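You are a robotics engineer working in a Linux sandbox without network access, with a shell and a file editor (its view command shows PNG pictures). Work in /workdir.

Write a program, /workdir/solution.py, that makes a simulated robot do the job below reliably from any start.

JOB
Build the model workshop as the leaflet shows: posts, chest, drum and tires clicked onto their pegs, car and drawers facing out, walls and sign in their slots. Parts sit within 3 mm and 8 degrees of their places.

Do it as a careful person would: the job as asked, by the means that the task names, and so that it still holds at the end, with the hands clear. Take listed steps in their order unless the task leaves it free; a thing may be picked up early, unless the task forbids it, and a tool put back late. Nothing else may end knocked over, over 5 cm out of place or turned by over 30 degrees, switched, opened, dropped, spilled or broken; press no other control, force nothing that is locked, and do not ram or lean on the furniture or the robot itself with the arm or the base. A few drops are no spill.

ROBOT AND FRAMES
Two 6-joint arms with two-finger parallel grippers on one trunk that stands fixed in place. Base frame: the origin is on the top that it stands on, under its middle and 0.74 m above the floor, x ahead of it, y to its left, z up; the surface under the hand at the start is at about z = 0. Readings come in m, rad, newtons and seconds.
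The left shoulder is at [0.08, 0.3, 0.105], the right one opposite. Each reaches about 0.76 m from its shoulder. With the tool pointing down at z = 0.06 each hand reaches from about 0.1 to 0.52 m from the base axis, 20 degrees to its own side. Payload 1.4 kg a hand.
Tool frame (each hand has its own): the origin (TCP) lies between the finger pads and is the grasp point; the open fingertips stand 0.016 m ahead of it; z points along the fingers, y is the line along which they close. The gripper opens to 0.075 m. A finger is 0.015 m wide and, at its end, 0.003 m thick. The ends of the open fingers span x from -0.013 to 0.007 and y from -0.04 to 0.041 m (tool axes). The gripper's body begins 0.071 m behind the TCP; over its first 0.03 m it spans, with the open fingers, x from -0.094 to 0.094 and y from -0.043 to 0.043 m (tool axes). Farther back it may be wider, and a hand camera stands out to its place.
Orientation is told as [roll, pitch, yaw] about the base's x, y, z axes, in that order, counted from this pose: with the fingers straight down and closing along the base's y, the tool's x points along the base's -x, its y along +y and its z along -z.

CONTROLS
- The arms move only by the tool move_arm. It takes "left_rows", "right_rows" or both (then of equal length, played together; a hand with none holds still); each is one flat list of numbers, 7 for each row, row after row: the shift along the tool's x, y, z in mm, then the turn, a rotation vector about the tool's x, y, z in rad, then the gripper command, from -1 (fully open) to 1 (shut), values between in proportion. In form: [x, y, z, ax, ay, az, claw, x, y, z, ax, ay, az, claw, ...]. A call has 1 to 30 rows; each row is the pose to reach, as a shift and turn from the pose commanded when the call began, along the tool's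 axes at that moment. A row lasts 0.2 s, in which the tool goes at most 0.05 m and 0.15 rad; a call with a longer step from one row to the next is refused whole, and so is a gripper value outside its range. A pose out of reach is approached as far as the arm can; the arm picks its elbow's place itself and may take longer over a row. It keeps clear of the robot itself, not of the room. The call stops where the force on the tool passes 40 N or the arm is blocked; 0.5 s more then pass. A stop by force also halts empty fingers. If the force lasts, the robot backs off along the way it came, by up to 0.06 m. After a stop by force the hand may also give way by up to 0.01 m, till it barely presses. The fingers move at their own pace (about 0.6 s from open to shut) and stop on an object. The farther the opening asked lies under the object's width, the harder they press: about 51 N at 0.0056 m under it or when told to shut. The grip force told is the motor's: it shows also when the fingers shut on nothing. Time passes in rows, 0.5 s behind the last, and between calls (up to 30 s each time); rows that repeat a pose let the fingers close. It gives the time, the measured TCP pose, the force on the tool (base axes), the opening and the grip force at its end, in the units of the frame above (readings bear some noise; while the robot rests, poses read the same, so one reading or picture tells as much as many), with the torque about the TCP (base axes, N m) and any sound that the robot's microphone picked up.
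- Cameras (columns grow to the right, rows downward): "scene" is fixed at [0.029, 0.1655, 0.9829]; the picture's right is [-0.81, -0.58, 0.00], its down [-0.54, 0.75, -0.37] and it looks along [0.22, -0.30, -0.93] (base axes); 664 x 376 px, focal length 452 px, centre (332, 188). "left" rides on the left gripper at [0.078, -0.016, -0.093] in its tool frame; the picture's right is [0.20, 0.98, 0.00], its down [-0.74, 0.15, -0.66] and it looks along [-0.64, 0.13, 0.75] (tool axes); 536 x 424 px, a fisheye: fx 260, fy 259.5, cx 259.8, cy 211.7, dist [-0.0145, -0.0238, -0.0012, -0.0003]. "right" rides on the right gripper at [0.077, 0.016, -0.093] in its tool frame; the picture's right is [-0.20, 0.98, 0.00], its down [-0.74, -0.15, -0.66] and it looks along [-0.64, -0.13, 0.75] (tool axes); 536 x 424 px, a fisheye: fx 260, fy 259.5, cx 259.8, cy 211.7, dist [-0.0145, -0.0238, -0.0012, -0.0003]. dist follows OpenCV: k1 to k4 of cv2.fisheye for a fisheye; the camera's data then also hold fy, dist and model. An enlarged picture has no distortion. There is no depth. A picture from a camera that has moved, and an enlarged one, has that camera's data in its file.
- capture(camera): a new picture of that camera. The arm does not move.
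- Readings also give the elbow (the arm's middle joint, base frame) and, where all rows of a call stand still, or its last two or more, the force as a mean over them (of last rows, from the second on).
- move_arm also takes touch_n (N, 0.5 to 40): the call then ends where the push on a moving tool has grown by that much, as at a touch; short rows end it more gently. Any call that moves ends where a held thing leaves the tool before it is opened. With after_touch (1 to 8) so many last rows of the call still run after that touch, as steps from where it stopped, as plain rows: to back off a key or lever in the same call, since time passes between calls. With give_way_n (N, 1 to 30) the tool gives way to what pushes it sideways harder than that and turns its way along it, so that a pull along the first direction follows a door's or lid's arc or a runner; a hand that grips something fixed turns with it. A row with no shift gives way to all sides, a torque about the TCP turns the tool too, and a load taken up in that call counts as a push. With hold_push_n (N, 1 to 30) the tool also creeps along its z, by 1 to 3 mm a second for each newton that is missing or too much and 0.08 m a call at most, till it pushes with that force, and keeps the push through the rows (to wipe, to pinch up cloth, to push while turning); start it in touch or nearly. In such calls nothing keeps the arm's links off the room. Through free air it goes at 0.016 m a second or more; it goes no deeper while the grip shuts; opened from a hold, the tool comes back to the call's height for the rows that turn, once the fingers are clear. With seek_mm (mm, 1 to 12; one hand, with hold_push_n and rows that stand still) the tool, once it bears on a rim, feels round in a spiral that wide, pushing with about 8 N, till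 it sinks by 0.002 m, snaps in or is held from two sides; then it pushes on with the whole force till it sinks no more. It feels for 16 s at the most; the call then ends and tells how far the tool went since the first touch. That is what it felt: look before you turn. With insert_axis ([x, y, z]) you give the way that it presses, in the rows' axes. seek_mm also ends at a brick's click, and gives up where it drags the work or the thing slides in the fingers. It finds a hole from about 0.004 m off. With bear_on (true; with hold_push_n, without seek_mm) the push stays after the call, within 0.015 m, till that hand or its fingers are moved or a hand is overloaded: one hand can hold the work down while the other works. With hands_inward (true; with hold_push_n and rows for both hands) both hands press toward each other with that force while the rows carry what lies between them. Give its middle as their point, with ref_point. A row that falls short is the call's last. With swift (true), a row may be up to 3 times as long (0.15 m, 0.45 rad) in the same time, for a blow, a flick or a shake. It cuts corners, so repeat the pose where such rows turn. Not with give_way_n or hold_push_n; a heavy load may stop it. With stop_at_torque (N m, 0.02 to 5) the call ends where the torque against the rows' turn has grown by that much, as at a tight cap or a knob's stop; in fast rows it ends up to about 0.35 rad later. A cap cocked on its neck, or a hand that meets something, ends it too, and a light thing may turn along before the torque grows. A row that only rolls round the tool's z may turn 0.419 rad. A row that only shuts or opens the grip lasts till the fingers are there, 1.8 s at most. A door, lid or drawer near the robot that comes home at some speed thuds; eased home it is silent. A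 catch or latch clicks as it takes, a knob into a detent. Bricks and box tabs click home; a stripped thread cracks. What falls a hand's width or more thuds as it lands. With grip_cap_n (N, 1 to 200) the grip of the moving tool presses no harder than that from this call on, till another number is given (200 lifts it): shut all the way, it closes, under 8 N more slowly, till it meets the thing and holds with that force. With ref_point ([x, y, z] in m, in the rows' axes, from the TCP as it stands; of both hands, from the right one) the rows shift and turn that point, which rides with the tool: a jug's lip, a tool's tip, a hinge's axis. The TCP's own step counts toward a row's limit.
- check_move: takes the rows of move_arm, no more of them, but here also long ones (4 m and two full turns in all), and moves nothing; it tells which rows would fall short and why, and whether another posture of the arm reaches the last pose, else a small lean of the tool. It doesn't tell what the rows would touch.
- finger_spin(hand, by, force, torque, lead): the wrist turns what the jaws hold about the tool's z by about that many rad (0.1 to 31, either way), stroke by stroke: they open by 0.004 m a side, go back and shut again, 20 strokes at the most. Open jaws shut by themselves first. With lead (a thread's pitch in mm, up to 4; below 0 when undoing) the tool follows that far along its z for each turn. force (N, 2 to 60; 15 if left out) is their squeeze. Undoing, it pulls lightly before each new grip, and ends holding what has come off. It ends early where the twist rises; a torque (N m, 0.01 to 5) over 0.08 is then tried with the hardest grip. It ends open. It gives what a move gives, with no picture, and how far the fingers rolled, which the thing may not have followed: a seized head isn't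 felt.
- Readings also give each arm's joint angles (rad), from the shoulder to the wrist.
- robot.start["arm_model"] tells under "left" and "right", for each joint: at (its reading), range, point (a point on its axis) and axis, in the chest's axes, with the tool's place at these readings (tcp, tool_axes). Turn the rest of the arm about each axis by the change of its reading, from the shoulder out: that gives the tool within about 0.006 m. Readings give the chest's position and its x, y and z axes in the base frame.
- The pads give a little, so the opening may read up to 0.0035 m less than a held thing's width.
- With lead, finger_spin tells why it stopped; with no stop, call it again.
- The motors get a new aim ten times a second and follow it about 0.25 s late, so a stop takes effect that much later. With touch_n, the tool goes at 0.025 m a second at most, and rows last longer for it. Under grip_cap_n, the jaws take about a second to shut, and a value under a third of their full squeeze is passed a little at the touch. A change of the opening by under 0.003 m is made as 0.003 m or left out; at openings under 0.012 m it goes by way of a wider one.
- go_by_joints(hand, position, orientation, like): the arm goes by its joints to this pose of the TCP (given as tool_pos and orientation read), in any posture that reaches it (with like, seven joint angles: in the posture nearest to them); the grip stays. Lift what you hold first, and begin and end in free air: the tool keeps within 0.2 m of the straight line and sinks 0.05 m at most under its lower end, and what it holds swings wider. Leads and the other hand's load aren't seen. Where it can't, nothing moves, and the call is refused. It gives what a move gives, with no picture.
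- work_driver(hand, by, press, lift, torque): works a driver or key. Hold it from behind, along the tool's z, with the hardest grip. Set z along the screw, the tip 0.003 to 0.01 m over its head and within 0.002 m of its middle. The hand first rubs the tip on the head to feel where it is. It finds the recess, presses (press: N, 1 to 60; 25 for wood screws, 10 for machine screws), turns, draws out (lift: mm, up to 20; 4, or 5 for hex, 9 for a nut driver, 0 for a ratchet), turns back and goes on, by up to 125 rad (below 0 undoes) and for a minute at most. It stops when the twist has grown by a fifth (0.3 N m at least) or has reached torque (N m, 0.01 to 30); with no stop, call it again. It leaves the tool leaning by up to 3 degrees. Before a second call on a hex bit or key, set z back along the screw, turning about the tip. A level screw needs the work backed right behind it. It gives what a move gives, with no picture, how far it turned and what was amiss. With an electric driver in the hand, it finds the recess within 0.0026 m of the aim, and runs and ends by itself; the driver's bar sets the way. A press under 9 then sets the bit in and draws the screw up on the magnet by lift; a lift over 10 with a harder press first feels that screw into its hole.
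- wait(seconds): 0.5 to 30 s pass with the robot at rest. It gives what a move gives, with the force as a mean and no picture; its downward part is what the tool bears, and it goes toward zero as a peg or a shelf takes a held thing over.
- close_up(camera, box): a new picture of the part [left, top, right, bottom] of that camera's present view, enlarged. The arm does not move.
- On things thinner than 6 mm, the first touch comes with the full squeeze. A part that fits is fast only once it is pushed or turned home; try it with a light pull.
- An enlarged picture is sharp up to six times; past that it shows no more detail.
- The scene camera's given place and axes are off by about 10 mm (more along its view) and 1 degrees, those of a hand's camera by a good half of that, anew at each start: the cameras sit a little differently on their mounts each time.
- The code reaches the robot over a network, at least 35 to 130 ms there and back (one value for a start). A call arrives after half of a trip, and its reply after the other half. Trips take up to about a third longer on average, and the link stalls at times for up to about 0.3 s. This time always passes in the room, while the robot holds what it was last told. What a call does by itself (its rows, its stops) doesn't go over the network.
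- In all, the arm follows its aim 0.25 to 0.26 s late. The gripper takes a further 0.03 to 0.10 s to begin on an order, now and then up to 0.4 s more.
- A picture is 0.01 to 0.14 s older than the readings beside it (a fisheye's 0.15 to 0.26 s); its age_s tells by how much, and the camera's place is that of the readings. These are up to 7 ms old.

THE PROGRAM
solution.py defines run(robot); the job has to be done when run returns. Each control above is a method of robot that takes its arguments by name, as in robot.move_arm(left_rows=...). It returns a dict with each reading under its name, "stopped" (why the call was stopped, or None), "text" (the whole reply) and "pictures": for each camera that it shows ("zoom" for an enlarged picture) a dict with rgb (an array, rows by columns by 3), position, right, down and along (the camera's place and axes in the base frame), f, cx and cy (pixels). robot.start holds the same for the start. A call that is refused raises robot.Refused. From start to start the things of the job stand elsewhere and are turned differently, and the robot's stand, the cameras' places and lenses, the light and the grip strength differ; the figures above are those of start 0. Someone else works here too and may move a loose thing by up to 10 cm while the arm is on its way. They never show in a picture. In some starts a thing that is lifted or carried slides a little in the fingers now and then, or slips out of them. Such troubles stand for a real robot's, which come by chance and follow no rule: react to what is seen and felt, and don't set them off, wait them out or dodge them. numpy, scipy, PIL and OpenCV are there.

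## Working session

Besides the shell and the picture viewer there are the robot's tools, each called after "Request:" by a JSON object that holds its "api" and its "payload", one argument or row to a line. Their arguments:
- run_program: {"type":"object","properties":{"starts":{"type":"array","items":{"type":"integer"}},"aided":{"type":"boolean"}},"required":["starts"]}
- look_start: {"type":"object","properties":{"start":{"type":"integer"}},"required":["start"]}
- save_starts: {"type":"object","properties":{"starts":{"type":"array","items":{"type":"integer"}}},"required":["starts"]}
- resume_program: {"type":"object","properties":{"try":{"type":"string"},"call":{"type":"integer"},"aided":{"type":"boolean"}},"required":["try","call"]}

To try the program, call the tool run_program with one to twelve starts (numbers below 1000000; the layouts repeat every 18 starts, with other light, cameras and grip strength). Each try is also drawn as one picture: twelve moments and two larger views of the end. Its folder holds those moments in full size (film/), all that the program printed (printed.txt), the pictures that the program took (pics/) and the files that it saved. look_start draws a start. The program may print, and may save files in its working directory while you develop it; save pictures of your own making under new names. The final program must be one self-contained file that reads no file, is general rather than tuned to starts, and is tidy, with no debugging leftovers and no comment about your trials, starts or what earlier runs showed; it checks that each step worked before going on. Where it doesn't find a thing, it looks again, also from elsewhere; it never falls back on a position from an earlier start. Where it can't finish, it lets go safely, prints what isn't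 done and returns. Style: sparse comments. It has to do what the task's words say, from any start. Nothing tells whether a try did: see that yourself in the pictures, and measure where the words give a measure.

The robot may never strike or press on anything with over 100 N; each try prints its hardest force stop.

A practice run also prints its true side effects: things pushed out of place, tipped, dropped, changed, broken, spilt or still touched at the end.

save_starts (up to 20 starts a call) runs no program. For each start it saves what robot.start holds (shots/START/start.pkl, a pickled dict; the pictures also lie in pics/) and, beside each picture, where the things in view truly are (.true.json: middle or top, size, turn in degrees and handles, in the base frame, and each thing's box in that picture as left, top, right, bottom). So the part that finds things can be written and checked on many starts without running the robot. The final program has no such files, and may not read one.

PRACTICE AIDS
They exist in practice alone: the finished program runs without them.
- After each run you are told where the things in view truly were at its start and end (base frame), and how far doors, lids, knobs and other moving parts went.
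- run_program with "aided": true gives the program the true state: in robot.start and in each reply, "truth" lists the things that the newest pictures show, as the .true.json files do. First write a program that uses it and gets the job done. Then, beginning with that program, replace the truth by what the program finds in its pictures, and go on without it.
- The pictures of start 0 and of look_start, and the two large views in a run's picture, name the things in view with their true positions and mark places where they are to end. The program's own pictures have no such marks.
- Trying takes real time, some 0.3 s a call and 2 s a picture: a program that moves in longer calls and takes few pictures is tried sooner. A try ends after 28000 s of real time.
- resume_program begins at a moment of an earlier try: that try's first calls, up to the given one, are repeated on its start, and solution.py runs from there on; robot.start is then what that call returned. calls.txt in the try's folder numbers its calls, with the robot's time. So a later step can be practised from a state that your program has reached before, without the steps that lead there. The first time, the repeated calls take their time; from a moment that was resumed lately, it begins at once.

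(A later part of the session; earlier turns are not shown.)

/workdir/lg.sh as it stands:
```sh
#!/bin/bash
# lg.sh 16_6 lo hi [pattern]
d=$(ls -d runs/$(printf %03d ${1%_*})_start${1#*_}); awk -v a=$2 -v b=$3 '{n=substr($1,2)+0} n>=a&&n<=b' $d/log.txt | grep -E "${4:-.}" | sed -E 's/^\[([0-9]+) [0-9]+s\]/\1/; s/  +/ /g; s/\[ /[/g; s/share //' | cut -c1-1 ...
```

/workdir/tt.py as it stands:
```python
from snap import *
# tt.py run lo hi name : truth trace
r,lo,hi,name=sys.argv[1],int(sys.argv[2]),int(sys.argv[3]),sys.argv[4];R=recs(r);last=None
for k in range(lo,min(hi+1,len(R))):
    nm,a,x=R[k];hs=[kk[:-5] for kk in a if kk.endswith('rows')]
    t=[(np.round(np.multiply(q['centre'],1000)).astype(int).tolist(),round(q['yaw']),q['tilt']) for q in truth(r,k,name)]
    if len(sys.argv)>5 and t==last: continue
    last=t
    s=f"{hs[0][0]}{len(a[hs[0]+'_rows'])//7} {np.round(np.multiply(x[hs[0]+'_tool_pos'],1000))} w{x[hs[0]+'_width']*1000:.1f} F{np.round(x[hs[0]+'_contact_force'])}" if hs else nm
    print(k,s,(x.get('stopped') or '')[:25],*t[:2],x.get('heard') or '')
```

```bash
cd /workdir && cat src/e_motion.py src/b_arm.py
```

```text
# ---------------------------------------------------------------- moving and looking

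def camera_pose(picture):
    U, _, V = np.linalg.svd(np.array([picture["right"], picture["down"], picture["along"]]).T)
    return pose(U @ V, picture["position"])


class Arm:
    """One arm. Its poses are true ones: the readings, corrected by the calibration."""

    def __init__(self, cell, hand):
        self.cell, self.robot, self.hand = cell, cell.robot, hand
        self.offsets, self.drift = np.zeros(6), np.eye(4)
        self.opening, self.held, self.index = OPEN, None, None
        self.read(self.robot.start)
        picture = self.robot.start["pictures"][hand]
        self.mount = self.given_mount = inv(self.reading) @ camera_pose(picture)
        self.lens, self.home = View(picture, np.eye(4)), self.q

    def read(self, reply):
        roll, pitch, yaw = reply[self.hand + "_orientation"]
        self.reading = pose(about(2, yaw) @ about(1, pitch) @ about(0, roll) @ DOWN, reply[self.hand + "_tool_pos"])
        self.width = reply[self.hand + "_width"]
        self.force = np.array(reply[self.hand + "_contact_force"])

    @property
    def q(self):
        return inverse(self.hand, self.reading) + self.offsets

    @property
    def T(self):
        return self.forward(self.q)

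    def chain(self, Q):
        T, joints = chain(self.hand, Q)
        return self.drift @ T, apply(self.drift, joints)

    def forward(self, Q):
        return self.chain(Q)[0]

    def inverse(self, T):
        return inverse(self.hand, inv(self.drift) @ T)

    def room(self, Q):
        """How far the joints stay from their limits."""
        return np.minimum(Q - self.offsets - Q_LOW, Q_HIGH - Q + self.offsets).min(-1)

    def gaps(self, Q, opening=None, load=None, blocks=None):
        """The least distance of the arm, and of the load's points (tool frame), from what is in the way."""
        balls = hand_balls(self.hand, self.opening if opening is None else opening)
        if load is not None:
            balls = np.vstack([balls, np.c_[load, np.zeros(len(load))]])
        T, joints = self.chain(Q)
        links, radii = arm_balls(joints)
        P = np.concatenate([apply_all(T, balls[:, :3]), links], 1)
        blocks = self.cell.blocks(self) if blocks is None else blocks
        tips = np.r_[balls[:, 2] > 0, np.zeros(len(radii))]
        upper_arm = joints[:, :1] + (joints[:, 1:2] - joints[:, :1]) * np.linspace(0.1, 0.5, 5)[:, None]
        own = norm(upper_arm - (T @ self.mount)[:, None, :3, 3] + 0.015 * (T @ self.mount)[:, None, :3, 2]).min(1) - 0.062
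        outreach = np.sin(np.cumsum(Q[:, 1:4], 1) - [0, KINK, 0]) @ LINKS
        return np.min([least_gap(P, np.r_[balls[:, 3], radii], blocks, TABLE - 8 * MM * tips), own, outreach], 0)

    def load(self):
        return None if self.held is None else apply(self.held.local, self.held.kind.sagged)

    def blocks(self, q=None, opening=None):
        """This arm as it stands in the other's way."""
        T, joints = self.chain(self.q if q is None else q)
        half, s = (opening or self.opening) / 2 / MM, side(self.hand)
        out = [Block(*extents, T) for extents in (
            ((-28, 7), half + 9, (-13, 16)), ((-60, 7), half + 20, (-42, -13)), ((-94, 7), half + 23, (-66, -42)),
            ((-96, 8), 46, (-200, -62)), ((8, 105), (-2 * s, 35 * s), (-131, -90)))]
        for a, b, half in zip(joints, joints[1:], (45, 60, 40, 40)):
            out.append(Block(half, half, (-35, norm(b - a) / MM + 35), pose(swing(EZ, b - a), a)))
        return out

    def play(self, poses, **options):
        """One call through these true poses."""
        claw = float(np.clip(1 - 2 * self.opening / OPEN, -1, 1))
        told = forward(self.hand, self.inverse(np.array(poses)) - self.offsets)
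        rows = [[*(D[:3, 3] / MM), *rotvec(D[:3, :3]), claw] for D in inv(self.reading) @ told]
        return self.call(rows, **options)

    def call(self, rows, **options):
        reply = self.robot.move_arm(**{self.hand + "_rows": [float(v) for v in np.ravel(rows)]}, **options)
        self.cell.hear(reply)
        return reply

    def follow(self, path):
        """Goes along joint waypoints, easing in and out of each call."""
        Q = np.vstack([between(a, b, 0.01)[1:] for a, b in zip(path, path[1:])])
        while len(Q):
            Q = np.vstack([between(self.q, Q[0], 0.01), Q[1:]])
            T = self.forward(Q)
            turns = np.arccos(np.clip(((T[1:, :3, :3] * T[:-1, :3, :3]).sum((1, 2)) - 1) / 2, -1, 1))
            cost = np.maximum.reduce([norm(np.diff(T[:, :3, 3], axis=0)) / 0.035, turns / 0.12,
                                      np.abs(np.diff(Q, axis=0)).max(1) / 0.13])
            s = np.r_[0, np.cumsum(cost + 1e-9)]
            last = np.searchsorted(s, 23, "right") - 1
            n = int(s[last]) + 3
            speed = np.minimum(np.minimum(np.arange(1, n + 1), np.arange(n, 0, -1)), 2.5)
            at = np.cumsum(speed) / speed.sum() * s[last]
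            rows = np.stack([np.interp(at, s, column) for column in Q.T], 1)
            reply = self.play(self.forward(np.vstack([rows, rows[-1]])))
            if reply["stopped"] or norm(self.T[:3, 3] - T[last, :3, 3]) > 0.02:
                raise Trouble(f"the {self.hand} arm was held up on its way")
            Q = Q[last + 1:]

    def way(self, q, margin=0.018):
        blocks, load = self.cell.blocks(self), self.load()
        return route(self.q, q, lambda Q: self.gaps(Q, load=load, blocks=blocks), margin, self.cell.rng)

    def travel(self, q):
        path = self.room(q) > 0 and (self.way(q) or self.way(q, 0.008))
        if not path:
            raise Trouble(f"no free way for the {self.hand} arm")
        self.follow(path)

    def reach_any(self, Q):
        """Goes to the first of these postures to which there is a roomy way, if there is one."""
        path = next(filter(None, map(self.way, Q)), None)
        if path:
            self.follow(path)
        return bool(path)

    def slide(self, T, step=0.012, rest=1, **options):
        """Goes straight to the pose."""
        start = self.T
        d = delta(start, T)
        n = int(min(max(norm(d[:3]) / step, norm(d[3:]) / 0.08), 26)) + 1
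        reply = self.play([nudge(start, d * min(k / n, 1)) for k in range(1, n + rest + 1)], **options)
        if reply["stopped"] and not options:
            raise Trouble(f"the {self.hand} hand ran into something")
        if "out of reach" in reply["text"] and norm(self.T[:3, 3] - T[:3, 3]) > max(3 * MM, 0.6 * d[2]):
            raise Trouble(f"the {self.hand} hand fell short")
        return reply

    def settle(self, T, points=(0, 0, 0), tolerance=0.7 * MM, tries=4):
        """Corrects the pose till it is right at these points of the tool's frame, or the tool is held up."""
        for k in range(tries):
            miss = norm((apply(self.T, points) - apply(T, points)) * [1, 1, 0.6]).max()
            if miss < tolerance * (1 + 0.1 * k) and norm(delta(self.T, T)[3:]) < 0.6 * DEG or norm(self.force) > 11:
                return
            self.slide(T)

    def grip(self, opening, rows=4, **options):
        self.opening = opening
        return self.play([self.T] * rows, **options)

    def press(self, force, rows=10, sways=None, **options):
        """Bears straight down, standing still or swaying sideways."""
        poses = [self.T] * rows if sways is None else pose(p=sways) @ self.T
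        return self.play(poses, hold_push_n=force, insert_axis=(-self.T[2, :3]).tolist(), **options)

    def view(self, points=None, least=90):
        """A new picture from the hand, enlarged on these points."""
        if points is None:
            picture = self.robot.capture(camera=self.hand)["pictures"][self.hand]
        else:
            uv = self.lens.project(apply(inv(self.T @ self.mount), points))
            lo, hi = np.clip([uv.min(0), uv.max(0)], 0, self.lens.size * [1, 0.78])
            half = np.clip((hi - lo).max(), least, 330) / 2
            middle = np.clip((lo + hi) / 2, half + [35, 0], self.lens.size - half - [50, 0])
            frame = [int(round(v)) for v in np.r_[middle - half, middle + half]]
            picture = self.robot.close_up(camera=self.hand, box=frame)["pictures"]["zoom"]
        q = inverse(self.hand, camera_pose(picture) @ inv(self.given_mount))
        view = View(picture, self.forward(q + self.offsets) @ self.mount)
        view.arm, view.q, view.width = self, q, self.width
        return view

    def vantages(self, target, distance, cost, count=1, margin=0.025, owner=None, blocks=None):
        """Joint angles from which the camera has a free view of the target, cheapest first.

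        cost takes the camera poses and the joint angles."""
        rng, n = self.cell.rng, 5000
        R = about(2, rng.uniform(-np.pi, np.pi, n)) @ about(1, rng.uniform(-0.7, 0.6, n))
        R = R @ about(0, rng.uniform(-0.7, 0.7, n)) @ DOWN
        up = rng.uniform(0.15, 0.5, n)
        sight = np.c_[np.zeros(n), -np.sin(up), np.cos(up)] * rng.uniform(*distance, (n, 1))
        T = pose(R, target - (R @ apply(self.mount, sight)[..., None])[..., 0])
        Q = self.inverse(T)
        ok = self.room(Q) > 0.03
        Q, eyes = Q[ok], T[ok] @ self.mount
        order = np.argsort(cost(eyes, Q) + 10 * ramp(-Q[:, 1], 0.5, 0.7))  # leaning back, the shoulder has play
        blocks = self.cell.blocks(self) if blocks is None else blocks
        screens = [b for b in blocks if b.gap(target) > 2 * MM
                   and not (b.owner and (b.owner in ("unknown", owner) or b.owner.astray))]
        found = []
        for batch in np.array_split(order, len(order) // 60 + 1):
            if len(found) >= count or not len(batch):
                break
            line = target + (eyes[batch, None, :3, 3] - target) * np.linspace(0.04, 0.8, 40)[:, None]
            clear = least_gap(line, np.zeros(40), screens, -1) > 3 * MM
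            found += list(Q[batch][clear & (self.gaps(Q[batch], load=self.load(), blocks=blocks) > margin)])
        return np.array(found[:count]).reshape(-1, 6)

    def effort(self, Q):
        return np.abs(Q - self.q).max(-1)


# ---------------------------------------------------------------- the arms' geometry (the left mirrors the right)

DOWN = np.diag([-1.0, 1, -1])
MIRROR = np.diag([1.0, -1, 1, 1])
BASE = np.array([0.06, -0.3, 0.105])
SHOULDER, LINKS, KINK = 0.02, np.array([0.264, 0.2522, 0.074]), 0.2401
WRIST_TO_TCP = np.array([0.044, 0, 0.1663])
Q_LOW = np.array([-1.7, -1.2, 0.45, -1.45, 0.45, -2.02])
Q_HIGH = np.array([2.0, 1.95, 2.75, 1.51, 2.69, 2.02])
OPEN = 0.075
TABLE = 0.002
FAR = 0.04
# A finger's back edge and thickness (mm) at stations along the tool's z; its front edge is straight.
FINGER_Z = (-66, -54, -52, -46, -33, -13, -8, 16)
FINGER_BACK = (-94, -94, -87, -67, -47, -27.5, -23.6, -5)
FINGER_THICK = (23, 23, 23, 22, 16.5, 8.6, 6.7, 3)
FINGER_FRONT = 6.5


def side(hand):
    return 1 if hand == "right" else -1


def chain(hand, Q):
    """The tool's pose, and the shoulder, elbow, wrist joints and wrist motor, for joint angles Q."""
    Q = np.asarray(Q, float)
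    pitch = np.cumsum(Q[..., 1:4], -1) - [0, KINK, 0]
    steps = np.stack([np.sin(pitch), 0 * pitch, np.cos(pitch)], -1) * LINKS[:, None]
    steps = np.concatenate([0 * steps[..., :1, :] + [SHOULDER, 0, 0], steps], -2)
    swivel = about(2, Q[..., 0])
    joints = BASE + np.cumsum(steps, -2) @ np.swapaxes(swivel, -1, -2)
    wrist = swivel @ about(1, pitch[..., 2] - np.pi)
    R = wrist @ about(0, np.pi / 2 - Q[..., 4]) @ about(2, -Q[..., 5]) @ DOWN
    T = pose(R, joints[..., 3, :] + R @ WRIST_TO_TCP)
    joints = np.concatenate([joints, joints[..., 3:, :] + 0.072 * wrist[..., None, :, 0]], -2)
    return (T, joints) if hand == "right" else (MIRROR @ T @ MIRROR, joints * [1, -1, 1])


def forward(hand, Q):
    return chain(hand, Q)[0]


def inverse(hand, T):
    """Joint angles for tool poses; the elbow comes out straight for those beyond reach."""
    T = T if hand == "right" else MIRROR @ T @ MIRROR
    W = T[..., :3, 3] - T[..., :3, :3] @ WRIST_TO_TCP - BASE
    q1 = np.arctan2(W[..., 1], W[..., 0])
    N = about(2, -q1) @ T[..., :3, :3] @ DOWN
    lean = np.arctan2(N[..., 0, 2], N[..., 2, 2])
    out = norm(W[..., :2]) - SHOULDER + LINKS[2] * np.sin(lean)
    up = W[..., 2] + LINKS[2] * np.cos(lean)
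    a, b = LINKS[:2]
    bend = np.arccos(np.clip((out ** 2 + up ** 2 - a * a - b * b) / (2 * a * b), -1, 1))
    q2 = np.arctan2(out, up) - np.arctan2(b * np.sin(bend), a + b * np.cos(bend))
    q5 = np.arcsin(np.clip(N[..., 1, 2], -1, 1)) + np.pi / 2
    return np.stack([q1, q2, bend + KINK, lean + np.pi - q2 - bend - KINK, q5,
                     np.arctan2(-N[..., 1, 0], N[..., 1, 1])], -1)


def finger_points():
    """Points on a finger; y counts outward from its pad."""
    points = []
    for z in (16, 12.5, 9, 5, 1, -3, -8, -13, -19, -26, -33, -40, -46, -54, -66):
        back, thick = np.interp(z, FINGER_Z, FINGER_BACK), np.interp(z, FINGER_Z, FINGER_THICK)
        n = int((FINGER_FRONT - back) / (5 if z > -10 else 11)) + 2
        points += [(x, y, z) for x in np.linspace(back, FINGER_FRONT, n) for y in (0, thick)]
    return np.array(points) * MM


FINGER = finger_points()


def hand_balls(hand, opening, stride=1):
    """Balls that cover the hand, as rows of x, y, z and radius in the tool's frame."""
    finger = np.c_[FINGER + [0, opening / 2, 0], np.full(len(FINGER), (stride - 1) * MM)][::stride]
    plate = [(x, y, -76, 14) for x in (-82, -57, -31, -6) for y in (-32, -11, 11, 32)]
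    motor = [(-44, 0, z, 34) for z in (-105, -130, -155, -175)] + [(-83, y, -99, 15) for y in (-6, 6)]
    camera = [(x, side(hand) * (x + 15) * 0.17, -122 + (x + 15) * 0.12, 9) for x in range(0, 70, 12)]
    camera.append((88, side(hand) * 18, -107, 17))
    return np.vstack([finger, finger * [1, -1, 1, 1], np.array(plate + motor + camera) * MM])


def arm_balls(joints):
    """Balls that cover the links, for rows of joint places."""
    stations = [(0, 0.6, 55), (0, 0.8, 55), (1, 0, 60), (1, 0.2, 75), (1, 0.4, 70), (1, 0.6, 60), (1, 0.8, 55),
                (2, 0, 52), (2, 0.5, 48), (3, 0, 45), (3, 0.5, 42), (3, 1, 46)]
    k, part, radius = np.array(stations).T
    a, b = joints[..., k.astype(int), :], joints[..., k.astype(int) + 1, :]
    return a + (b - a) * part[:, None], radius * MM


def least_gap(P, radii, blocks, floor):
    """For each row of balls, its least distance from the blocks and the floor, up to FAR."""
    gaps = np.minimum((P[..., 2] - radii - floor).min(1), FAR)
    rows, r = np.repeat(np.arange(len(P)), P.shape[1]), np.tile(radii, len(P))
    P = P.reshape(-1, 3)
    lo, hi = (P - (r + FAR)[:, None]).T.copy(), (P + (r + FAR)[:, None]).T.copy()
    least, most = lo.min(1), hi.max(1)
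    for b in blocks:
        if (b.hi > least).all() and (b.lo < most).all():
            near = np.flatnonzero((lo[2] < b.hi[2]) & (lo[1] < b.hi[1]) & (hi[1] > b.lo[1])
                                  & (lo[0] < b.hi[0]) & (hi[0] > b.lo[0]))
            np.minimum.at(gaps, rows[near], b.gap(P[near]) - r[near])
    return gaps


def between(a, b, step=0.025):
    return np.linspace(a, b, int(np.abs(b - a).max() / step) + 2)


def route(start, goal, gaps, margin, rng):
    """Joint waypoints that keep the margin, or less of it near the ends; None if none are found."""
    ends = np.array([start, goal])
    slack = gaps(ends) - 1.5 * MM

    def free(a, b):
        Q = between(a, b)
        need = np.minimum(margin, (slack + 0.03 * np.maximum(norm(Q[:, None] - ends) - 0.1, 0)).min(1))
        return all((gaps(Q[k::3]) >= need[k::3]).all() for k in range(min(3, len(Q))))

    def shorten(path):
        kept = [0]
        while kept[-1] < len(path) - 1:
            i = kept[-1]
            kept.append(next(j for j in range(len(path) - 1, i, -1) if j == i + 1 or free(path[i], path[j])))
        return [path[i] for i in kept]

    if free(start, goal):
        return [start, goal]
    for back, up in ((0.1, 0), (0.2, 0), (0.15, 0.15), (0.35, 0), (0.3, 0.3), (0.55, 0.1)):
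        a, b = np.clip(ends - [0, back, up, -up, 0, 0], Q_LOW, Q_HIGH - 0.05)
        if free(start, a) and free(b, goal) and free(a, b):
            return shorten([start, a, b, goal])
    trees = [([start], [0]), ([goal], [0])]
    lo, hi = np.maximum(ends.min(0) - 0.8, Q_LOW + 0.05), np.minimum(ends.max(0) + 0.8, Q_HIGH - 0.05)
    for k in range(700):
        target, tips = rng.uniform(lo, hi), []
        for nodes, parents in trees[::1 if k % 2 else -1]:
            i = norm(np.array(nodes) - target).argmin()
            if not tips:
                target = nodes[i] + unit(target - nodes[i]) * rng.uniform(0.1, 0.7)
            if not free(nodes[i], target):
                break
            nodes.append(target)
            parents.append(i)
            tips.append(i)
        if len(tips) == 2:
            halves = []
            for nodes, parents in trees:
                line = [len(nodes) - 1]
                while line[-1]:
                    line.append(parents[line[-1]])
                halves.append([nodes[i] for i in line])
            return shorten(halves[0][::-1] + halves[1][1:])
    return None
```

```bash
cd /workdir && ./py tt.py 27_67 280 575 "coupe" c | cut -c1-110 | awk 'NR<12 || NR%3==0' | head -50; echo; ./py tt.py 27_67 683 720 "coupe" c | cut -c1-110 | head -12; echo; ./py tt.py 27_71 290 817 "coupe" c | cut -c1-110 | awk 'NR%3==0'| head -40
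```

```text
280 close_up  ([389, -381, 15], 90, 1) 
290 r5 [ 389. -385.   26.] w39.2 F[ 2. -1.  4.]  ([390, -380, 15], 90, 1) 
291 r7 [ 390. -384.   68.] w39.2 F[ 1. -0. -2.]  ([390, -380, 57], 90, 1) 
292 r18 [374.   0. 102.] w39.2 F[-4. -3. -2.]  ([375, -11, 88], 178, 1) 
295 r4 [373.  -1.  89.] w39.2 F[5. 4. 1.]  ([376, -13, 75], 178, 2) 
296 r2 [374.  -1.  88.] w39.2 F[4. 2. 0.]  ([376, -13, 74], 178, 3) 
297 r2 [374.  -1.  90.] w39.2 F[ 2.  3. -0.]  ([375, -12, 75], 178, 3) 
300 r2 [374.  -0.  88.] w39.2 F[ 1.  0. -1.]  ([376, -12, 75], 178, 3) 
301 r2 [374.   0.  88.] w39.2 F[-0. -0. -1.]  ([376, -11, 75], 178, 3) 
302 r2 [373.  -0.  86.] w39.2 F[2. 1. 0.]  ([375, -12, 72], 178, 3) 
303 r2 [374.  -0.  87.] w39.2 F[-2. -2. -1.]  ([375, -12, 73], 178, 3) 
306 r12 [374.  -0.  80.] w39.2 F[4. 1. 4.]  ([377, -12, 66], 178, 3) 
338 r4 [379.   0.  99.] w39.3 F[-4. -2. -3.]  ([378, -12, 89], 178, 0) 
343 r2 [375.   1.  88.] w39.3 F[-0. -1. -3.]  ([374, -10, 78], 178, 2) 
351 r12 [376.   2.  75.] w39.3 F[ 0. -0.  3.]  ([376, -11, 65], 178, 1) 
543 r17 [299.  77. 129.] w4.1 F[-0. -4. -1.]  ([374, -12, 66], 178, 8) 

683 close_up  ([374, -11, 66], 178, 1) 
684 r4 [357.   2.  81.] w47.3 F[0. 0. 0.]  ([374, -11, 65], 178, 0) 

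296 r17 [343.  66. 105.] w39.1 F[-2. -2.  0.]  ([333, 71, 90], 90, 1) 
303 r2 [346.  66.  93.] w39.1 F[-3. -3. -2.]  ([336, 71, 79], 91, 0) 
306 r2 [346.  65.  91.] w39.1 F[-3. -3. -2.]  ([336, 70, 77], 90, 1) 
310 r2 [346.  65.  91.] w39.1 F[-3. -4. -2.]  ([336, 70, 76], 90, 1) 
319 r2 [346.  65.  82.] w39.1 F[-3. -3. -3.]  ([336, 70, 68], 90, 1) 
738 l4 [338.  76.  92.] w39.3 F[-1.  0. -3.]  ([335, 67, 84], 90, 0) 
743 l2 [339.  81.  87.] w39.3 F[ 1. -1.  1.]  ([336, 73, 79], 90, 2) 
748 l2 [340.  81.  83.] w39.3 F[-2.  0. -1.]  ([335, 73, 76], 90, 2) 
753 l12 [338.  81.  73.] w39.3 F[ 2. -2.  6.]  ([335, 74, 66], 90, 2) 
760 l4 [338.  80.  75.] w55.4 F[ 2. -1.  1.]  ([335, 72, 65], 90, 0) 
```

```bash
cd /workdir && cat tt.py; ./py tt.py 27_67 512 600 "coupe" | cut -c1-100 | awk 'NR%2==0' | head -50; ./lg.sh 27_71 715 736 | head -30
```

```text
from snap import *
# tt.py run lo hi name : truth trace
r,lo,hi,name=sys.argv[1],int(sys.argv[2]),int(sys.argv[3]),sys.argv[4];R=recs(r);last=None
for k in range(lo,min(hi+1,len(R))):
    nm,a,x=R[k];hs=[kk[:-5] for kk in a if kk.endswith('rows')]
    t=[(np.round(np.multiply(q['centre'],1000)).astype(int).tolist(),round(q['yaw']),q['tilt']) for q in truth(r,k,name)]
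    if len(sys.argv)>5 and t==last: continue
    last=t
    s=f"{hs[0][0]}{len(a[hs[0]+'_rows'])//7} {np.round(np.multiply(x[hs[0]+'_tool_pos'],1000))} w{x[hs[0]+'_width']*1000:.1f} F{np.round(x[hs[0]+'_contact_force'])}" if hs else nm
    print(k,s,(x.get('stopped') or '')[:25],*t[:2],x.get('heard') or '')
513 l11 [376. 263. 116.] w34.3 F[-2. -0. -1.]  ([375, -11, 65], 179, 0) 
515 l3 [379. 264. 108.] w14.3 F[ 0. -0.  1.]  ([375, -11, 65], 179, 0) 
517 l2 [379. 264.  76.] w14.3 F[-1.  0.  1.]  ([375, -11, 65], 179, 0) 
519 l6 [380. 264. 113.] w4.2 F[ 0. -1. -2.]  ([375, -11, 65], 179, 0) 
521 l7 [406. 224. 167.] w75.0 F[ 0. -0.  2.]  ([375, -11, 65], 179, 0) 
523 l11 [366. 135. 159.] w75.0 F[-1.  2. -2.]  ([375, -11, 65], 179, 0) 
525 l18 [416. 111. 143.] w75.0 F[-3.  2. -2.]  ([375, -11, 65], 179, 0) 
527 l10 [428. 214. 163.] w75.0 F[ 0. -0.  1.]  ([375, -11, 65], 179, 0) 
529 l9 [444. 267. 150.] w75.0 F[-2. -2. -0.]  ([375, -11, 65], 179, 0) 
531 l17 [389. 161. 173.] w75.0 F[ 3. -1.  1.]  ([375, -11, 65], 179, 0) 
533 l14 [223. 387. 213.] w75.0 F[-0. -0. -1.]  ([375, -11, 65], 179, 0) 
535 r11 [310. 186. 125.] w34.2 F[-0.  0.  0.]  ([375, -11, 65], 179, 0) 
537 r4 [313. 180. 122.] w14.1 F[1. 5. 1.]  ([375, -11, 65], 179, 0) 
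539 r5 [312. 181. 100.] w14.1 F[0. 0. 0.]  ([375, -11, 65], 179, 0) 
541 r5 [311. 182.  93.] w4.1 F[-1. -5. -1.]  ([375, -11, 65], 179, 0) 
543 r17 [299.  77. 129.] w4.1 F[-0. -4. -1.]  ([374, -12, 66], 178, 8) 
545 close_up  ([374, -12, 66], 178, 8) 
547 r2 [304.  75. 106.] w4.1 F[-0.  1.  0.]  ([374, -12, 66], 178, 8) 
549 close_up  ([374, -12, 66], 178, 8) 
551 r2 [308.  75. 104.] w4.1 F[-1.  1.  1.]  ([374, -12, 66], 178, 8) 
553 r2 [309.  76. 104.] w4.1 F[-1. -3. -2.]  ([374, -12, 66], 178, 8) 
555 r2 [308.  75. 104.] w4.1 F[ 0. -1. -2.]  ([374, -12, 66], 178, 8) 
557 close_up  ([374, -12, 66], 178, 8) 
559 r2 [308.  75. 105.] w4.1 F[-0.  1. -0.]  ([374, -12, 66], 178, 8) 
561 r2 [307.  75. 105.] w4.1 F[-0. -1.  0.]  ([374, -12, 66], 178, 8) 
563 r2 [308.  74. 104.] w4.1 F[-1. -2. -0.]  ([374, -12, 66], 178, 8) 
565 r2 [308.  74. 103.] w4.1 F[0. 3. 1.]  ([374, -12, 66], 178, 8) 
567 close_up  ([374, -12, 66], 178, 8) 
569 r12 [309.  75.  92.] w4.1 F[-2. -2.  4.]  ([374, -12, 66], 178, 8) 
571 r2 [309.  76.  93.] w4.1 F[1. 3. 2.]  ([374, -12, 66], 178, 8) 
573 close_up  ([374, -12, 66], 178, 8) 
575 r4 [306.  76.  90.] w34.0 F[ 0.  1. -1.]  ([374, -12, 66], 178, 8) 
577 close_up  ([374, -12, 66], 178, 8) 
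579 r9 [275.  91. 147.] w75.0 F[ 0. -0.  1.]  ([374, -12, 66], 178, 8) 
581 close_up  ([374, -12, 66], 178, 8) 
583 close_up  ([374, -12, 66], 178, 8) 
585 r5 [278.  28. 159.] w75.0 F[1. 3. 1.]  ([374, -12, 66], 178, 8) 
587 close_up  ([374, -12, 66], 178, 8) 
589 close_up  ([371, -12, 65], 178, 0) 
591 r26 [321. -18. 144.] w75.0 F[2. 3. 2.]  ([372, -12, 65], 178, 2) 
593 close_up  ([372, -12, 65], 178, 2) 
595 r15 [368. -79. 176.] w75.0 F[-5. -1. -2.]  ([372, -12, 65], 178, 2) 
597 close_up  ([372, -12, 65], 178, 2) 
599 close_up  ([375, -12, 67], 178, 11) 
715 slab 0.93 n 339 [1.34 -0.21 0.81 -0.54 -0.1 -0.06]
716 look car 0.72 n 504 [-1.84 -5.73 -1.56 -0.56 -0.66 -0.59]
716 inspected car 6.1 1.0
719 slab 0.98 n 417 [-0.21 -1.64 -0.67 0.34 -0.24 -0.1 ]
720 look car 0.75 n 520 [-1.62 -3.37 -0.23 -0.01 0.63 -0.01]
720 inspected car 3.7 0.6
722 slab 0.97 n 396 [0.5 0.6 0.46 1.36 0.21 -0.05]
723 look car 0.70 n 504 [-1.16 -2.62 0.82 -1.02 -0.99 -0.06]
723 inspected car 2.9 1.4
726 slab 0.97 n 353 [-0.46 0.22 -1.34 -1.44 -0.48 -0.13]
727 look car 0.78 n 541 [-1.79 -4.38 0.65 0.41 0.74 0.1 ]
727 inspected car 4.8 0.8
727 ==== car left seat 0.7 (0, 29) (0, 29) tilt 6
730 look car 0.71 n 442 [0.18 0.94 -1.84 1.21 -1.41 0.46]
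731 slab 0.92 n 281 [-1.29 -0.53 -0.1 -0.02 0.49 0.26]
```

```bash
cd /workdir && ./py tt.py 27_67 512 720 "long brick" c | cut -c1-110 | head -30; ls runs/027_start67 runs/027_start67/film | head -30
```

```text
512 r15 [ 219. -387.  212.] w75.0 F[ 1. -1.  2.]  ([379, 266, 51], 0, 0) 
518 l5 [380. 264.  76.] w4.2 F[0. 0. 2.]  ([379, 266, 51], 0, 1) 
519 l6 [380. 264. 113.] w4.2 F[ 0. -1. -2.]  ([378, 266, 88], 0, 1) 
520 l13 [419. 174. 233.] w0.0 F[ 2. -0.  2.]  ([446, 170, 98], -38, 94) 
537 r4 [313. 180. 122.] w14.1 F[1. 5. 1.]  ([446, 169, 98], -38, 94) 
542 r6 [310. 181. 124.] w4.1 F[-0. -2. -2.]  ([444, 169, 127], -38, 93) 
543 r17 [299.  77. 129.] w4.1 F[-0. -4. -1.]  ([435, -30, 62], 0, 91) 
588 r9 [365. -20. 137.] w75.0 F[-2. -0. -1.]  ([441, -31, 66], 0, 87) 
590 close_up  ([441, -31, 66], -1, 87) 
591 r26 [321. -18. 144.] w75.0 F[2. 3. 2.]  ([441, -32, 61], -1, 90) 
598 r11 [370.  -3. 102.] w68.0 F[-2. -2.  2.]  ([446, -30, 59], 3, 112) 
601 r4 [372.  -6.  96.] w47.2 F[-4. -5.  2.]  ([445, -36, 60], -2, 123) 
603 r2 [376.  -4.  96.] w47.3 F[-4. -7.  3.]  ([446, -35, 59], -3, 122) 
604 r4 [372.  -9.  93.] w47.0 F[-3. -2.  0.] stopped in row 4 (right h ([442, -59, 54], -14, 120) 
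611 r4 [352.  -5.  98.] w47.0 F[3. 1. 2.]  ([444, -59, 64], -11, 119) 
612 r2 [353.  -4.  99.] w47.0 F[-3. -4.  0.]  ([444, -59, 61], -11, 119) 
613 r2 [352.  -4.  98.] w47.0 F[3. 2. 3.]  ([444, -59, 65], -12, 120) 
614 r3 [349.  -6.  89.] w47.7 F[-2. -3. 14.]  ([440, -67, 79], -15, 125) 
615 r7 [351.   2. 121.] w47.0 F[-0. -0. -1.]  ([444, -63, 52], -13, 98) 
616 r8 [244. -30. 221.] w75.0 F[1. 2. 2.]  ([444, -64, 52], -13, 98) 
621 r4 [402.   4.  96.] w47.2 F[-8. -8.  2.]  ([454, -54, 54], -15, 115) 
622 r4 [399.  -4.  90.] w47.6 F[ 1. -1.  6.] stopped in row 4 (right h ([451, -59, 51], -12, 116) 
623 r11 [252. -50. 219.] w74.6 F[3. 1. 2.]  ([451, -60, 51], -12, 117) 
628 r4 [371.  -2.  97.] w47.7 F[2. 0. 7.]  ([455, -59, 57], -7, 118) 
629 r2 [371.  -2.  96.] w47.7 F[ 2. -1. 13.]  ([455, -59, 59], -7, 118) 
630 r4 [368.  -3.  87.] w48.2 F[ 1. -4. 29.]  ([455, -60, 65], -7, 117) 
631 r7 [370.  10. 113.] w47.6 F[-3. -4. -1.]  ([449, -59, 52], -12, 117) 
637 r3 [355.   2.  94.] w47.7 F[-2. -4.  3.]  ([449, -61, 66], -15, 117) 
638 r2 [355.   3.  93.] w47.7 F[-2. -4.  4.]  ([449, -62, 66], -15, 117) 
639 r2 [354.   2.  92.] w47.7 F[ 2. -2.  7.]  ([446, -68, 71], -19, 119) 
runs/027_start67:
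calls.txt
cases.pkl
film
film.png
log.txt
o0053_first long wall.jpg
o0055_first side wall.jpg
o0057_more side wall.jpg
o0059_first side wall.jpg
o0062_more side wall.jpg
o0064_more side wall.jpg
o0066_first sign.jpg
o0068_more sign.jpg
o0070_first sign.jpg
o0073_more sign.jpg
o0076_first sign.jpg
o0078_more sign.jpg
o0080_first sign.jpg
o0082_more sign.jpg
o0085_first sign.jpg
o0087_more sign.jpg
o0090_first sign.jpg
o0092_more sign.jpg
o0094_first deck.jpg
o0096_first car.jpg
o0098_first chest.jpg
o0100_first drum.jpg
o0102_more drum.jpg
o0104_first post.jpg
```

```bash
cd /workdir && ./lg.sh 27_70 650 700 "====|look|TROUBLE|identified" | head -24; ./py tt.py 27_70 460 1132 "long brick" c | cut -c1-110 | head -8; ./py tt.py 27_70 460 700 "sign" c | cut -c1-110 | head -8; echo; ./lg.sh 27_70 755 1101 "====|look|TROUBLE|identified|HOME|MISSED|inspected" | head -60
```

```text
650 look side wall 0.93 n 322 [0.92 1.04 -0.21 0.71 -0.33 0.14]
653 look car 0.68 n 441 [0.15 3.51 -1.16 0.11 -0.41 0.06]
656 look car 0.79 n 626 [-0.33 2.07 0.13 -0.38 -0.1 0.15]
656 ==== sign left seat 2.7 (0, 29) (0, 29) tilt 6
659 look sign 0.70 n 136 [0.63 -2.08 -0.81 -1.7 0.48 0.16]
663 TROUBLE the hand does not get down to the sign
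667 ==== sign left seat 3.5 (1, 30) (1, 30) tilt 0
670 look sign 0.71 n 159 [2.26 0.06 -0.85 1.03 -0.65 -0.7 ]
673 TROUBLE the hand does not get down to the sign
676 ==== sign left seat 5.8 (10, 26) (10, 26) tilt 24
679 look sign 0.54 n 64 [0.72 -1.7 0.22 0.26 -0.5 0.26]
682 TROUBLE the hand does not get down to the sign
683 ==== sign left seat 5.8 (13, 26) (13, 26) tilt 24
685 look sign 0.56 n 66 [0.58 1.27 0.29 -0.05 -0.45 0.91]
690 TROUBLE the hand does not get down to the sign
691 ==== sign left seat 5.2 (6, 28) (6, 28) tilt 12
693 look sign 0.55 n 79 [0.01 -0.43 -0.24 0.33 0.32 -0.64]
696 TROUBLE the hand does not get down to the sign
697 ==== sign left seat 6.8 (10, 26) (10, 26) tilt 24
699 look sign 0.53 n 64 [-0.03 0.25 0.03 -0.14 0.11 -0.43]
460 close_up  ([397, 319, 51], -3, 0) 
472 l5 [398. 319.  73.] w4.3 F[-3. -0. -1.]  ([398, 319, 51], -3, 0) 
473 l6 [400. 320. 110.] w4.3 F[-1. -1. -2.]  ([400, 319, 88], -3, 0) 
474 l17 [289. 141. 187.] w0.0 F[ 1. -1.  2.]  ([427, 147, 25], -13, 70) thud
475 l10 [287. 235. 149.] w75.0 F[2. 0. 0.]  ([427, 145, 24], -11, 70) 
663 l5 [392. 180.  56.] w14.1 F[-0. -0.  4.] stopped in row 4 (left ha ([431, 143, 38], -12, 91) 
664 l7 [393. 180.  94.] w14.1 F[ 1. -1. -1.]  ([430, 145, 24], -11, 70) 
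673 l5 [395. 181.  56.] w14.1 F[-2.  1.  3.] stopped in row 4 (left ha ([432, 144, 29], -11, 80) 
460 close_up  ([391, 184, 21], -3, 0) 
474 l17 [289. 141. 187.] w0.0 F[ 1. -1.  2.]  ([391, 184, 21], -2, 0) thud
663 l5 [392. 180.  56.] w14.1 F[-0. -0.  4.] stopped in row 4 (left ha ([395, 184, 21], -3, 0) 
673 l5 [395. 181.  56.] w14.1 F[-2.  1.  3.] stopped in row 4 (left ha ([398, 184, 21], -3, 0) 
674 l13 [222. 386. 213.] w14.1 F[ 1. -1.  0.]  ([400, 184, 21], -3, 0) 
682 l5 [485. 169.  52.] w14.2 F[-0. -3. 13.]  ([405, 184, 24], -3, 5) 
683 l7 [456. 175.  73.] w14.1 F[-1. -0. -1.]  ([401, 183, 21], -2, 1) 
689 l5 [488. 170.  52.] w14.2 F[ 1. -0.  6.]  ([410, 183, 24], -3, 4) 

755 ==== sign left seat 7.8 (13, 26) (13, 26) tilt 24
757 look sign 0.59 n 67 [0.67 1.71 0.81 -0.37 -0.53 0.16]
789 MISSED sign 0
821 MISSED sign 1
882 MISSED sign 2
905 MISSED sign 3
944 MISSED sign 4
968 MISSED sign 5
969 TROUBLE the sign does not go into its place
981 look sign 0.86 n 152 [0.42 1.99 -0.31 0.18 -0.59 -0. ]
984 identified sign 145 [0.207 -0.127 0.014] [0.024 -0.026 0.999] [1. -0.015 0.024]
987 look side wall 0.95 n 685 [0.05 -0.48 -0.24 -0.47 0.01 -0.03]
987 inspected side wall 0.3 0.5
990 look side wall 0.79 n 348 [2.43 1.13 1.83 1.33 2.67 0.24]
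990 inspected side wall 4.5 3.0
993 look side wall 0.92 n 687 [0.06 -0.58 -0.49 0.38 3.99 -0.01]
993 inspected side wall 2.7 4.0
996 look side wall 0.95 n 653 [0.41 -0.02 -0.21 0. 4.2 0.05]
996 inspected side wall 3.0 4.2
1000 look side wall 0.94 n 663 [0.15 -0.44 -0.24 0.44 3.83 -0.04]
1000 inspected side wall 2.6 3.9
1011 look side wall 0.92 n 214 [1. 0.27 0.19 -0.02 -0.73 -0.02]
1011 inspected side wall 0.6 0.7
1016 look car 0.67 n 521 [-0.21 4.56 -2.12 0.39 0.21 0.23]
1016 inspected car 4.9 0.5
1019 look car 0.81 n 612 [-0.1 1.77 0.1 -0.46 -0.1 0.17]
1019 inspected car 1.9 0.5
1022 look side wall 0.80 n 479 [-0.47 -0.14 -0.75 -0.29 0.28 -0.03]
1022 inspected side wall 0.8 0.4
1025 look side wall 0.91 n 412 [0.44 -0.01 -0.72 -0.07 -0. -0.24]
1025 inspected side wall 0.8 0.3
1028 look car 0.59 n 462 [0.69 5.3 -3.31 0.62 -0.89 0.27]
1028 inspected car 6.1 1.1
1031 look car 0.80 n 586 [-0.27 2.01 0.14 -0.38 -0.08 0.21]
1031 inspected car 2.1 0.4
1101 ==== stuck long wall
```

```bash
cd /workdir && cat meas.py | head -50; cat snap.py; cat src/z_debug.py
```

```text
from bench import *
def reg(run,n):
    """view n in the slab's frame (slab from the nearest slab picture)"""
    C=cases(run);c=[c for c in C if c['n']==n][0];s=min([x for x in C if x['kind']=='slab'],key=lambda x:abs(x['n']-n))
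    v=viewof(c);v.T=inv(s['found'])@v.T;return v,c,s
def draw(v,lines,sc=2,crop=None,gam=1):
    im=cv2.resize((np.clip(v.rgb,0,1)**gam*255).astype(np.uint8)[:,:,::-1],None,fx=sc,fy=sc,interpolation=cv2.INTER_CUBIC).copy()
    U=[]
    for P in lines:
        uv=v.project(P)*sc;U.append(uv)
        for u in uv: cv2.circle(im,(int(u[0]),int(u[1])),1,(255,0,255),-1)
    U=np.vstack(U);m=(U.min(0)+U.max(0))/2;h=int(np.ptp(U,axis=0).max()*0.58)
    return cv2.resize(cv2.getRectSubPix(im,(2*h,2*h),tuple(map(float,m))),(630,630),interpolation=cv2.INTER_AREA)
def rings(prof,at): return [ring(r,z,at,48)*MM for r,z in prof]
if __name__=='__main__':
    prof=[(9.1,0),(9.1,7.6),(8.5,8.3),(7,9),(7,24.2),(6.2,25),(2.85,25),(2.85,43),(1.9,44)]
    ims=[]
    for run,n,at in (('14_7',137,(-81,2)),('14_7',190,(5,2)),('14_14',226,(5,2))):
        v,c,s=reg(run,n);ims+=[draw(v,rings(prof,at))];print(v.eye)
    for run,n,at in (('14_7',137,(-81,2)),('14_7',190,(5,2)),('14_14',226,(5,2))):
        v,c,s=reg(run,n);ims+=[draw(v,[np.array([[*at,-6],[*at,49]])*MM])]
    sheet(ims,3)
from rep import *
import dev
dev.LOG=dev.SHOW=lambda *a:None
KINDS={k.name:k for k in (SLAB,POST,DRUM,TIRES,CHEST,DECK,CAR,LONG_WALL,SIDE_WALL,SIGN)}
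def rdir(r): return f'/workdir/runs/{int(r.split("_")[0]):03d}_start{r.split("_")[1]}'
@functools.cache
def snaps(r): return pickle.load(open(rdir(r)+'/snaps.pkl','rb'))
@functools.cache
def recs(r): return records(rdir(r))
def at(r,n):
    "job and view at picture n"
    d=rdir(r);s=snaps(r)[n]
    job=Job(type('R',(),dict(start=withpics(d,0,recs(r)[0][2]),Refused=ZeroDivisionError)))
    for a,x in zip(job.arms,s['arms']): a.__dict__.update(x)
    job.rack=s['rack']
    if job.rack is not None: job.fixed=furniture(job.rack)
    if s['slab'] is not None: job.slab=Thing(SLAB,s['slab'],False)
    for name,local,parent,astray,seat in s['things']:
        t=job.slab if name=='slab' else Thing(KINDS[name],local,astray);t.seat=None if seat is None else next(x for k,x in STEPS if np.allclose(x,seat,atol=2e-3))
        if parent: t.parent=job.slab if parent=='slab' else job.arms[HANDS.index(parent)]
        if parent in HANDS: t.parent.held=t
        job.things.append(t)
    p=list(withpics(d,n,recs(r)[n][2])['pictures'].values())[0];v=View(p,s['T']);v.arm=job.arms[HANDS.index(s['hand'])];v.q=s['q'];v.width=v.arm.width
    return job,v
def truth(r,n,name): return [t for t in recs(r)[n][2].get('truth',[]) if name in t['name']]
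def grid(ims,cols,sc=1,out='v/a.png'):
    ims=[cv2.resize(i,None,fx=sc,fy=sc,interpolation=cv2.INTER_AREA) for i in ims];h=max(i.shape[0] for i in ims);w=max(i.shape[1] for i in ims)
    G=np.zeros((h*-(-len(ims)//cols),w*cols,3),np.uint8)
    for k,i in enumerate(ims): G[k//cols*h:k//cols*h+i.shape[0],k%cols*w:k%cols*w+i.shape[1]]=i if i.ndim==3 else i[...,None]
    cv2.imwrite(out,G)


# ---- debugging layer (development only)
import pickle as _pk, time as _tm, traceback as _tb
np.set_printoptions(precision=3, suppress=True, linewidth=200, legacy='1.25')
def dd(d): return np.r_[d[:3]*1000,d[3:]/DEG].round(2)
def _strip(r):
    r=dict(r);r['pictures']={k:{a:b for a,b in p.items() if a!='rgb'} for k,p in (r.get('pictures') or {}).items()};return r
class Rec:
    def __init__(s,robot):
        s._r=robot;s.start=robot.start;s.Refused=robot.Refused;s.n=0;s.clock=0;s.truth=robot.start.get('truth')
        s._f=not isinstance(robot.__class__.__dict__.get('replay'),int);s._all=[];s._lines=[];s._put('start',{},robot.start)
    def _put(s,name,k,r):
        s._all.append((name,k,_strip(r)))
        if len(s._all)%300==0: s.save()
    def save(s):
        if s._f:
            with open('rec.pkl','wb') as f: _pk.dump(s._all,f)
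            with open('log.txt','w') as f: f.write('\n'.join(s._lines)+'\n')
    def __getattr__(s,name):
        def f(**k):
            r=getattr(s._r,name)(**k);s.n+=1;s.clock=r.get('clock',s.clock);s._put(name,k,r);s.last=r
            if r.get('truth'): s.truth=r['truth']
            if r.get('stopped'): LOG('STOP',r['stopped'][:90])
            if r.get('heard'): LOG('SOUND',r['heard'])
            return r
        return f
REC=[None]
def LOG(*a):
    r=REC[0];t=' '.join([f'[{r.n} {r.clock:.0f}s]']+[str(x) for x in a]);r._lines.append(t)
    if not r._f: print(t)
def overlay(v,f=(),txt=None,sc=1):
    im=(np.clip(v.rgb,0,1)[:,:,::-1]*255).astype(np.uint8).copy()
    if sc!=1: im=cv2.resize(im,None,fx=sc,fy=sc,interpolation=cv2.INTER_CUBIC)
    for ff in (f if isinstance(f,(list,tuple)) else [f]):
      for c in ff.contours:
        if c.view is v and hasattr(c,'backed'):
            for u,b in zip(v.project(apply(ff.T,c.local)),c.backed):
                cv2.circle(im,(int(u[0]*sc),int(u[1]*sc)),1,(0,255,0) if b>0.5 else (255,0,255),-1)
    if txt: cv2.putText(im,txt,(3,40),0,0.6,(255,255,0),2)
    return im
def SHOW(v,f,name,*a):
    r=REC[0];LOG(name,f'share {f.share:.2f} n {f.count:.0f}',*a)
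    if r._f: cv2.imwrite(f'o{r.n:04d}_{name}.jpg',overlay(v,f,f'{r.n} {name} {f.share:.2f}'),[1,85])
CASES=[]
_refit=Finder.refit
def _spy(s,kind,T,cov,view,thing=None,mm=4,mean=None,starts=()):
    f=_refit(s,kind,T,cov,view,thing,mm,mean,starts)
    CASES.append(dict(n=REC[0].n,kind=kind.name,T=T,cov=cov,mm=mm,mean=mean,found=f.T,share=f.share,cam=view.T,mount=view.arm.mount,width=view.width,
        others=[(t.kind.name,t.T) for t in s.things if t is not thing and t is not s.slab and not t.astray]))
    return f
Finder.refit=_spy
_save=Rec.save
def _save2(s):
    _save(s)
    if s._f: _pk.dump(CASES,open('cases.pkl','wb'))
Rec.save=_save2
_run=run
def run(robot):
    REC[0]=robot=Rec(robot);t0=_tm.time()
    try: _run(robot)
    except Exception: LOG(_tb.format_exc());print(_tb.format_exc()[-600:])
    finally:
        LOG('real',round(_tm.time()-t0));robot.capture(camera='scene');robot.save()
SNAPS={}
_view=Arm.view
def _spyview(s,*a,**k):
    v=_view(s,*a,**k);c=s.cell
    SNAPS[REC[0].n]=dict(T=v.T,q=v.q,hand=s.hand,rack=c.rack,arms=[dict(offsets=a.offsets,drift=a.drift,mount=a.mount,reading=a.reading,width=a.width,opening=a.opening,index=a.index) for a in c.arms],
        things=[(t.kind.name,t.local,None if t.parent is None else 'slab' if t.parent is c.slab else t.parent.hand,t.astray,t.seat) for t in c.things],slab=c.slab and c.slab.T)
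    return v
Arm.view=_spyview
_save3=Rec.save
def _save4(s):
    _save3(s)
    if s._f: _pk.dump(SNAPS,open('snaps.pkl','wb'))
Rec.save=_save4
```

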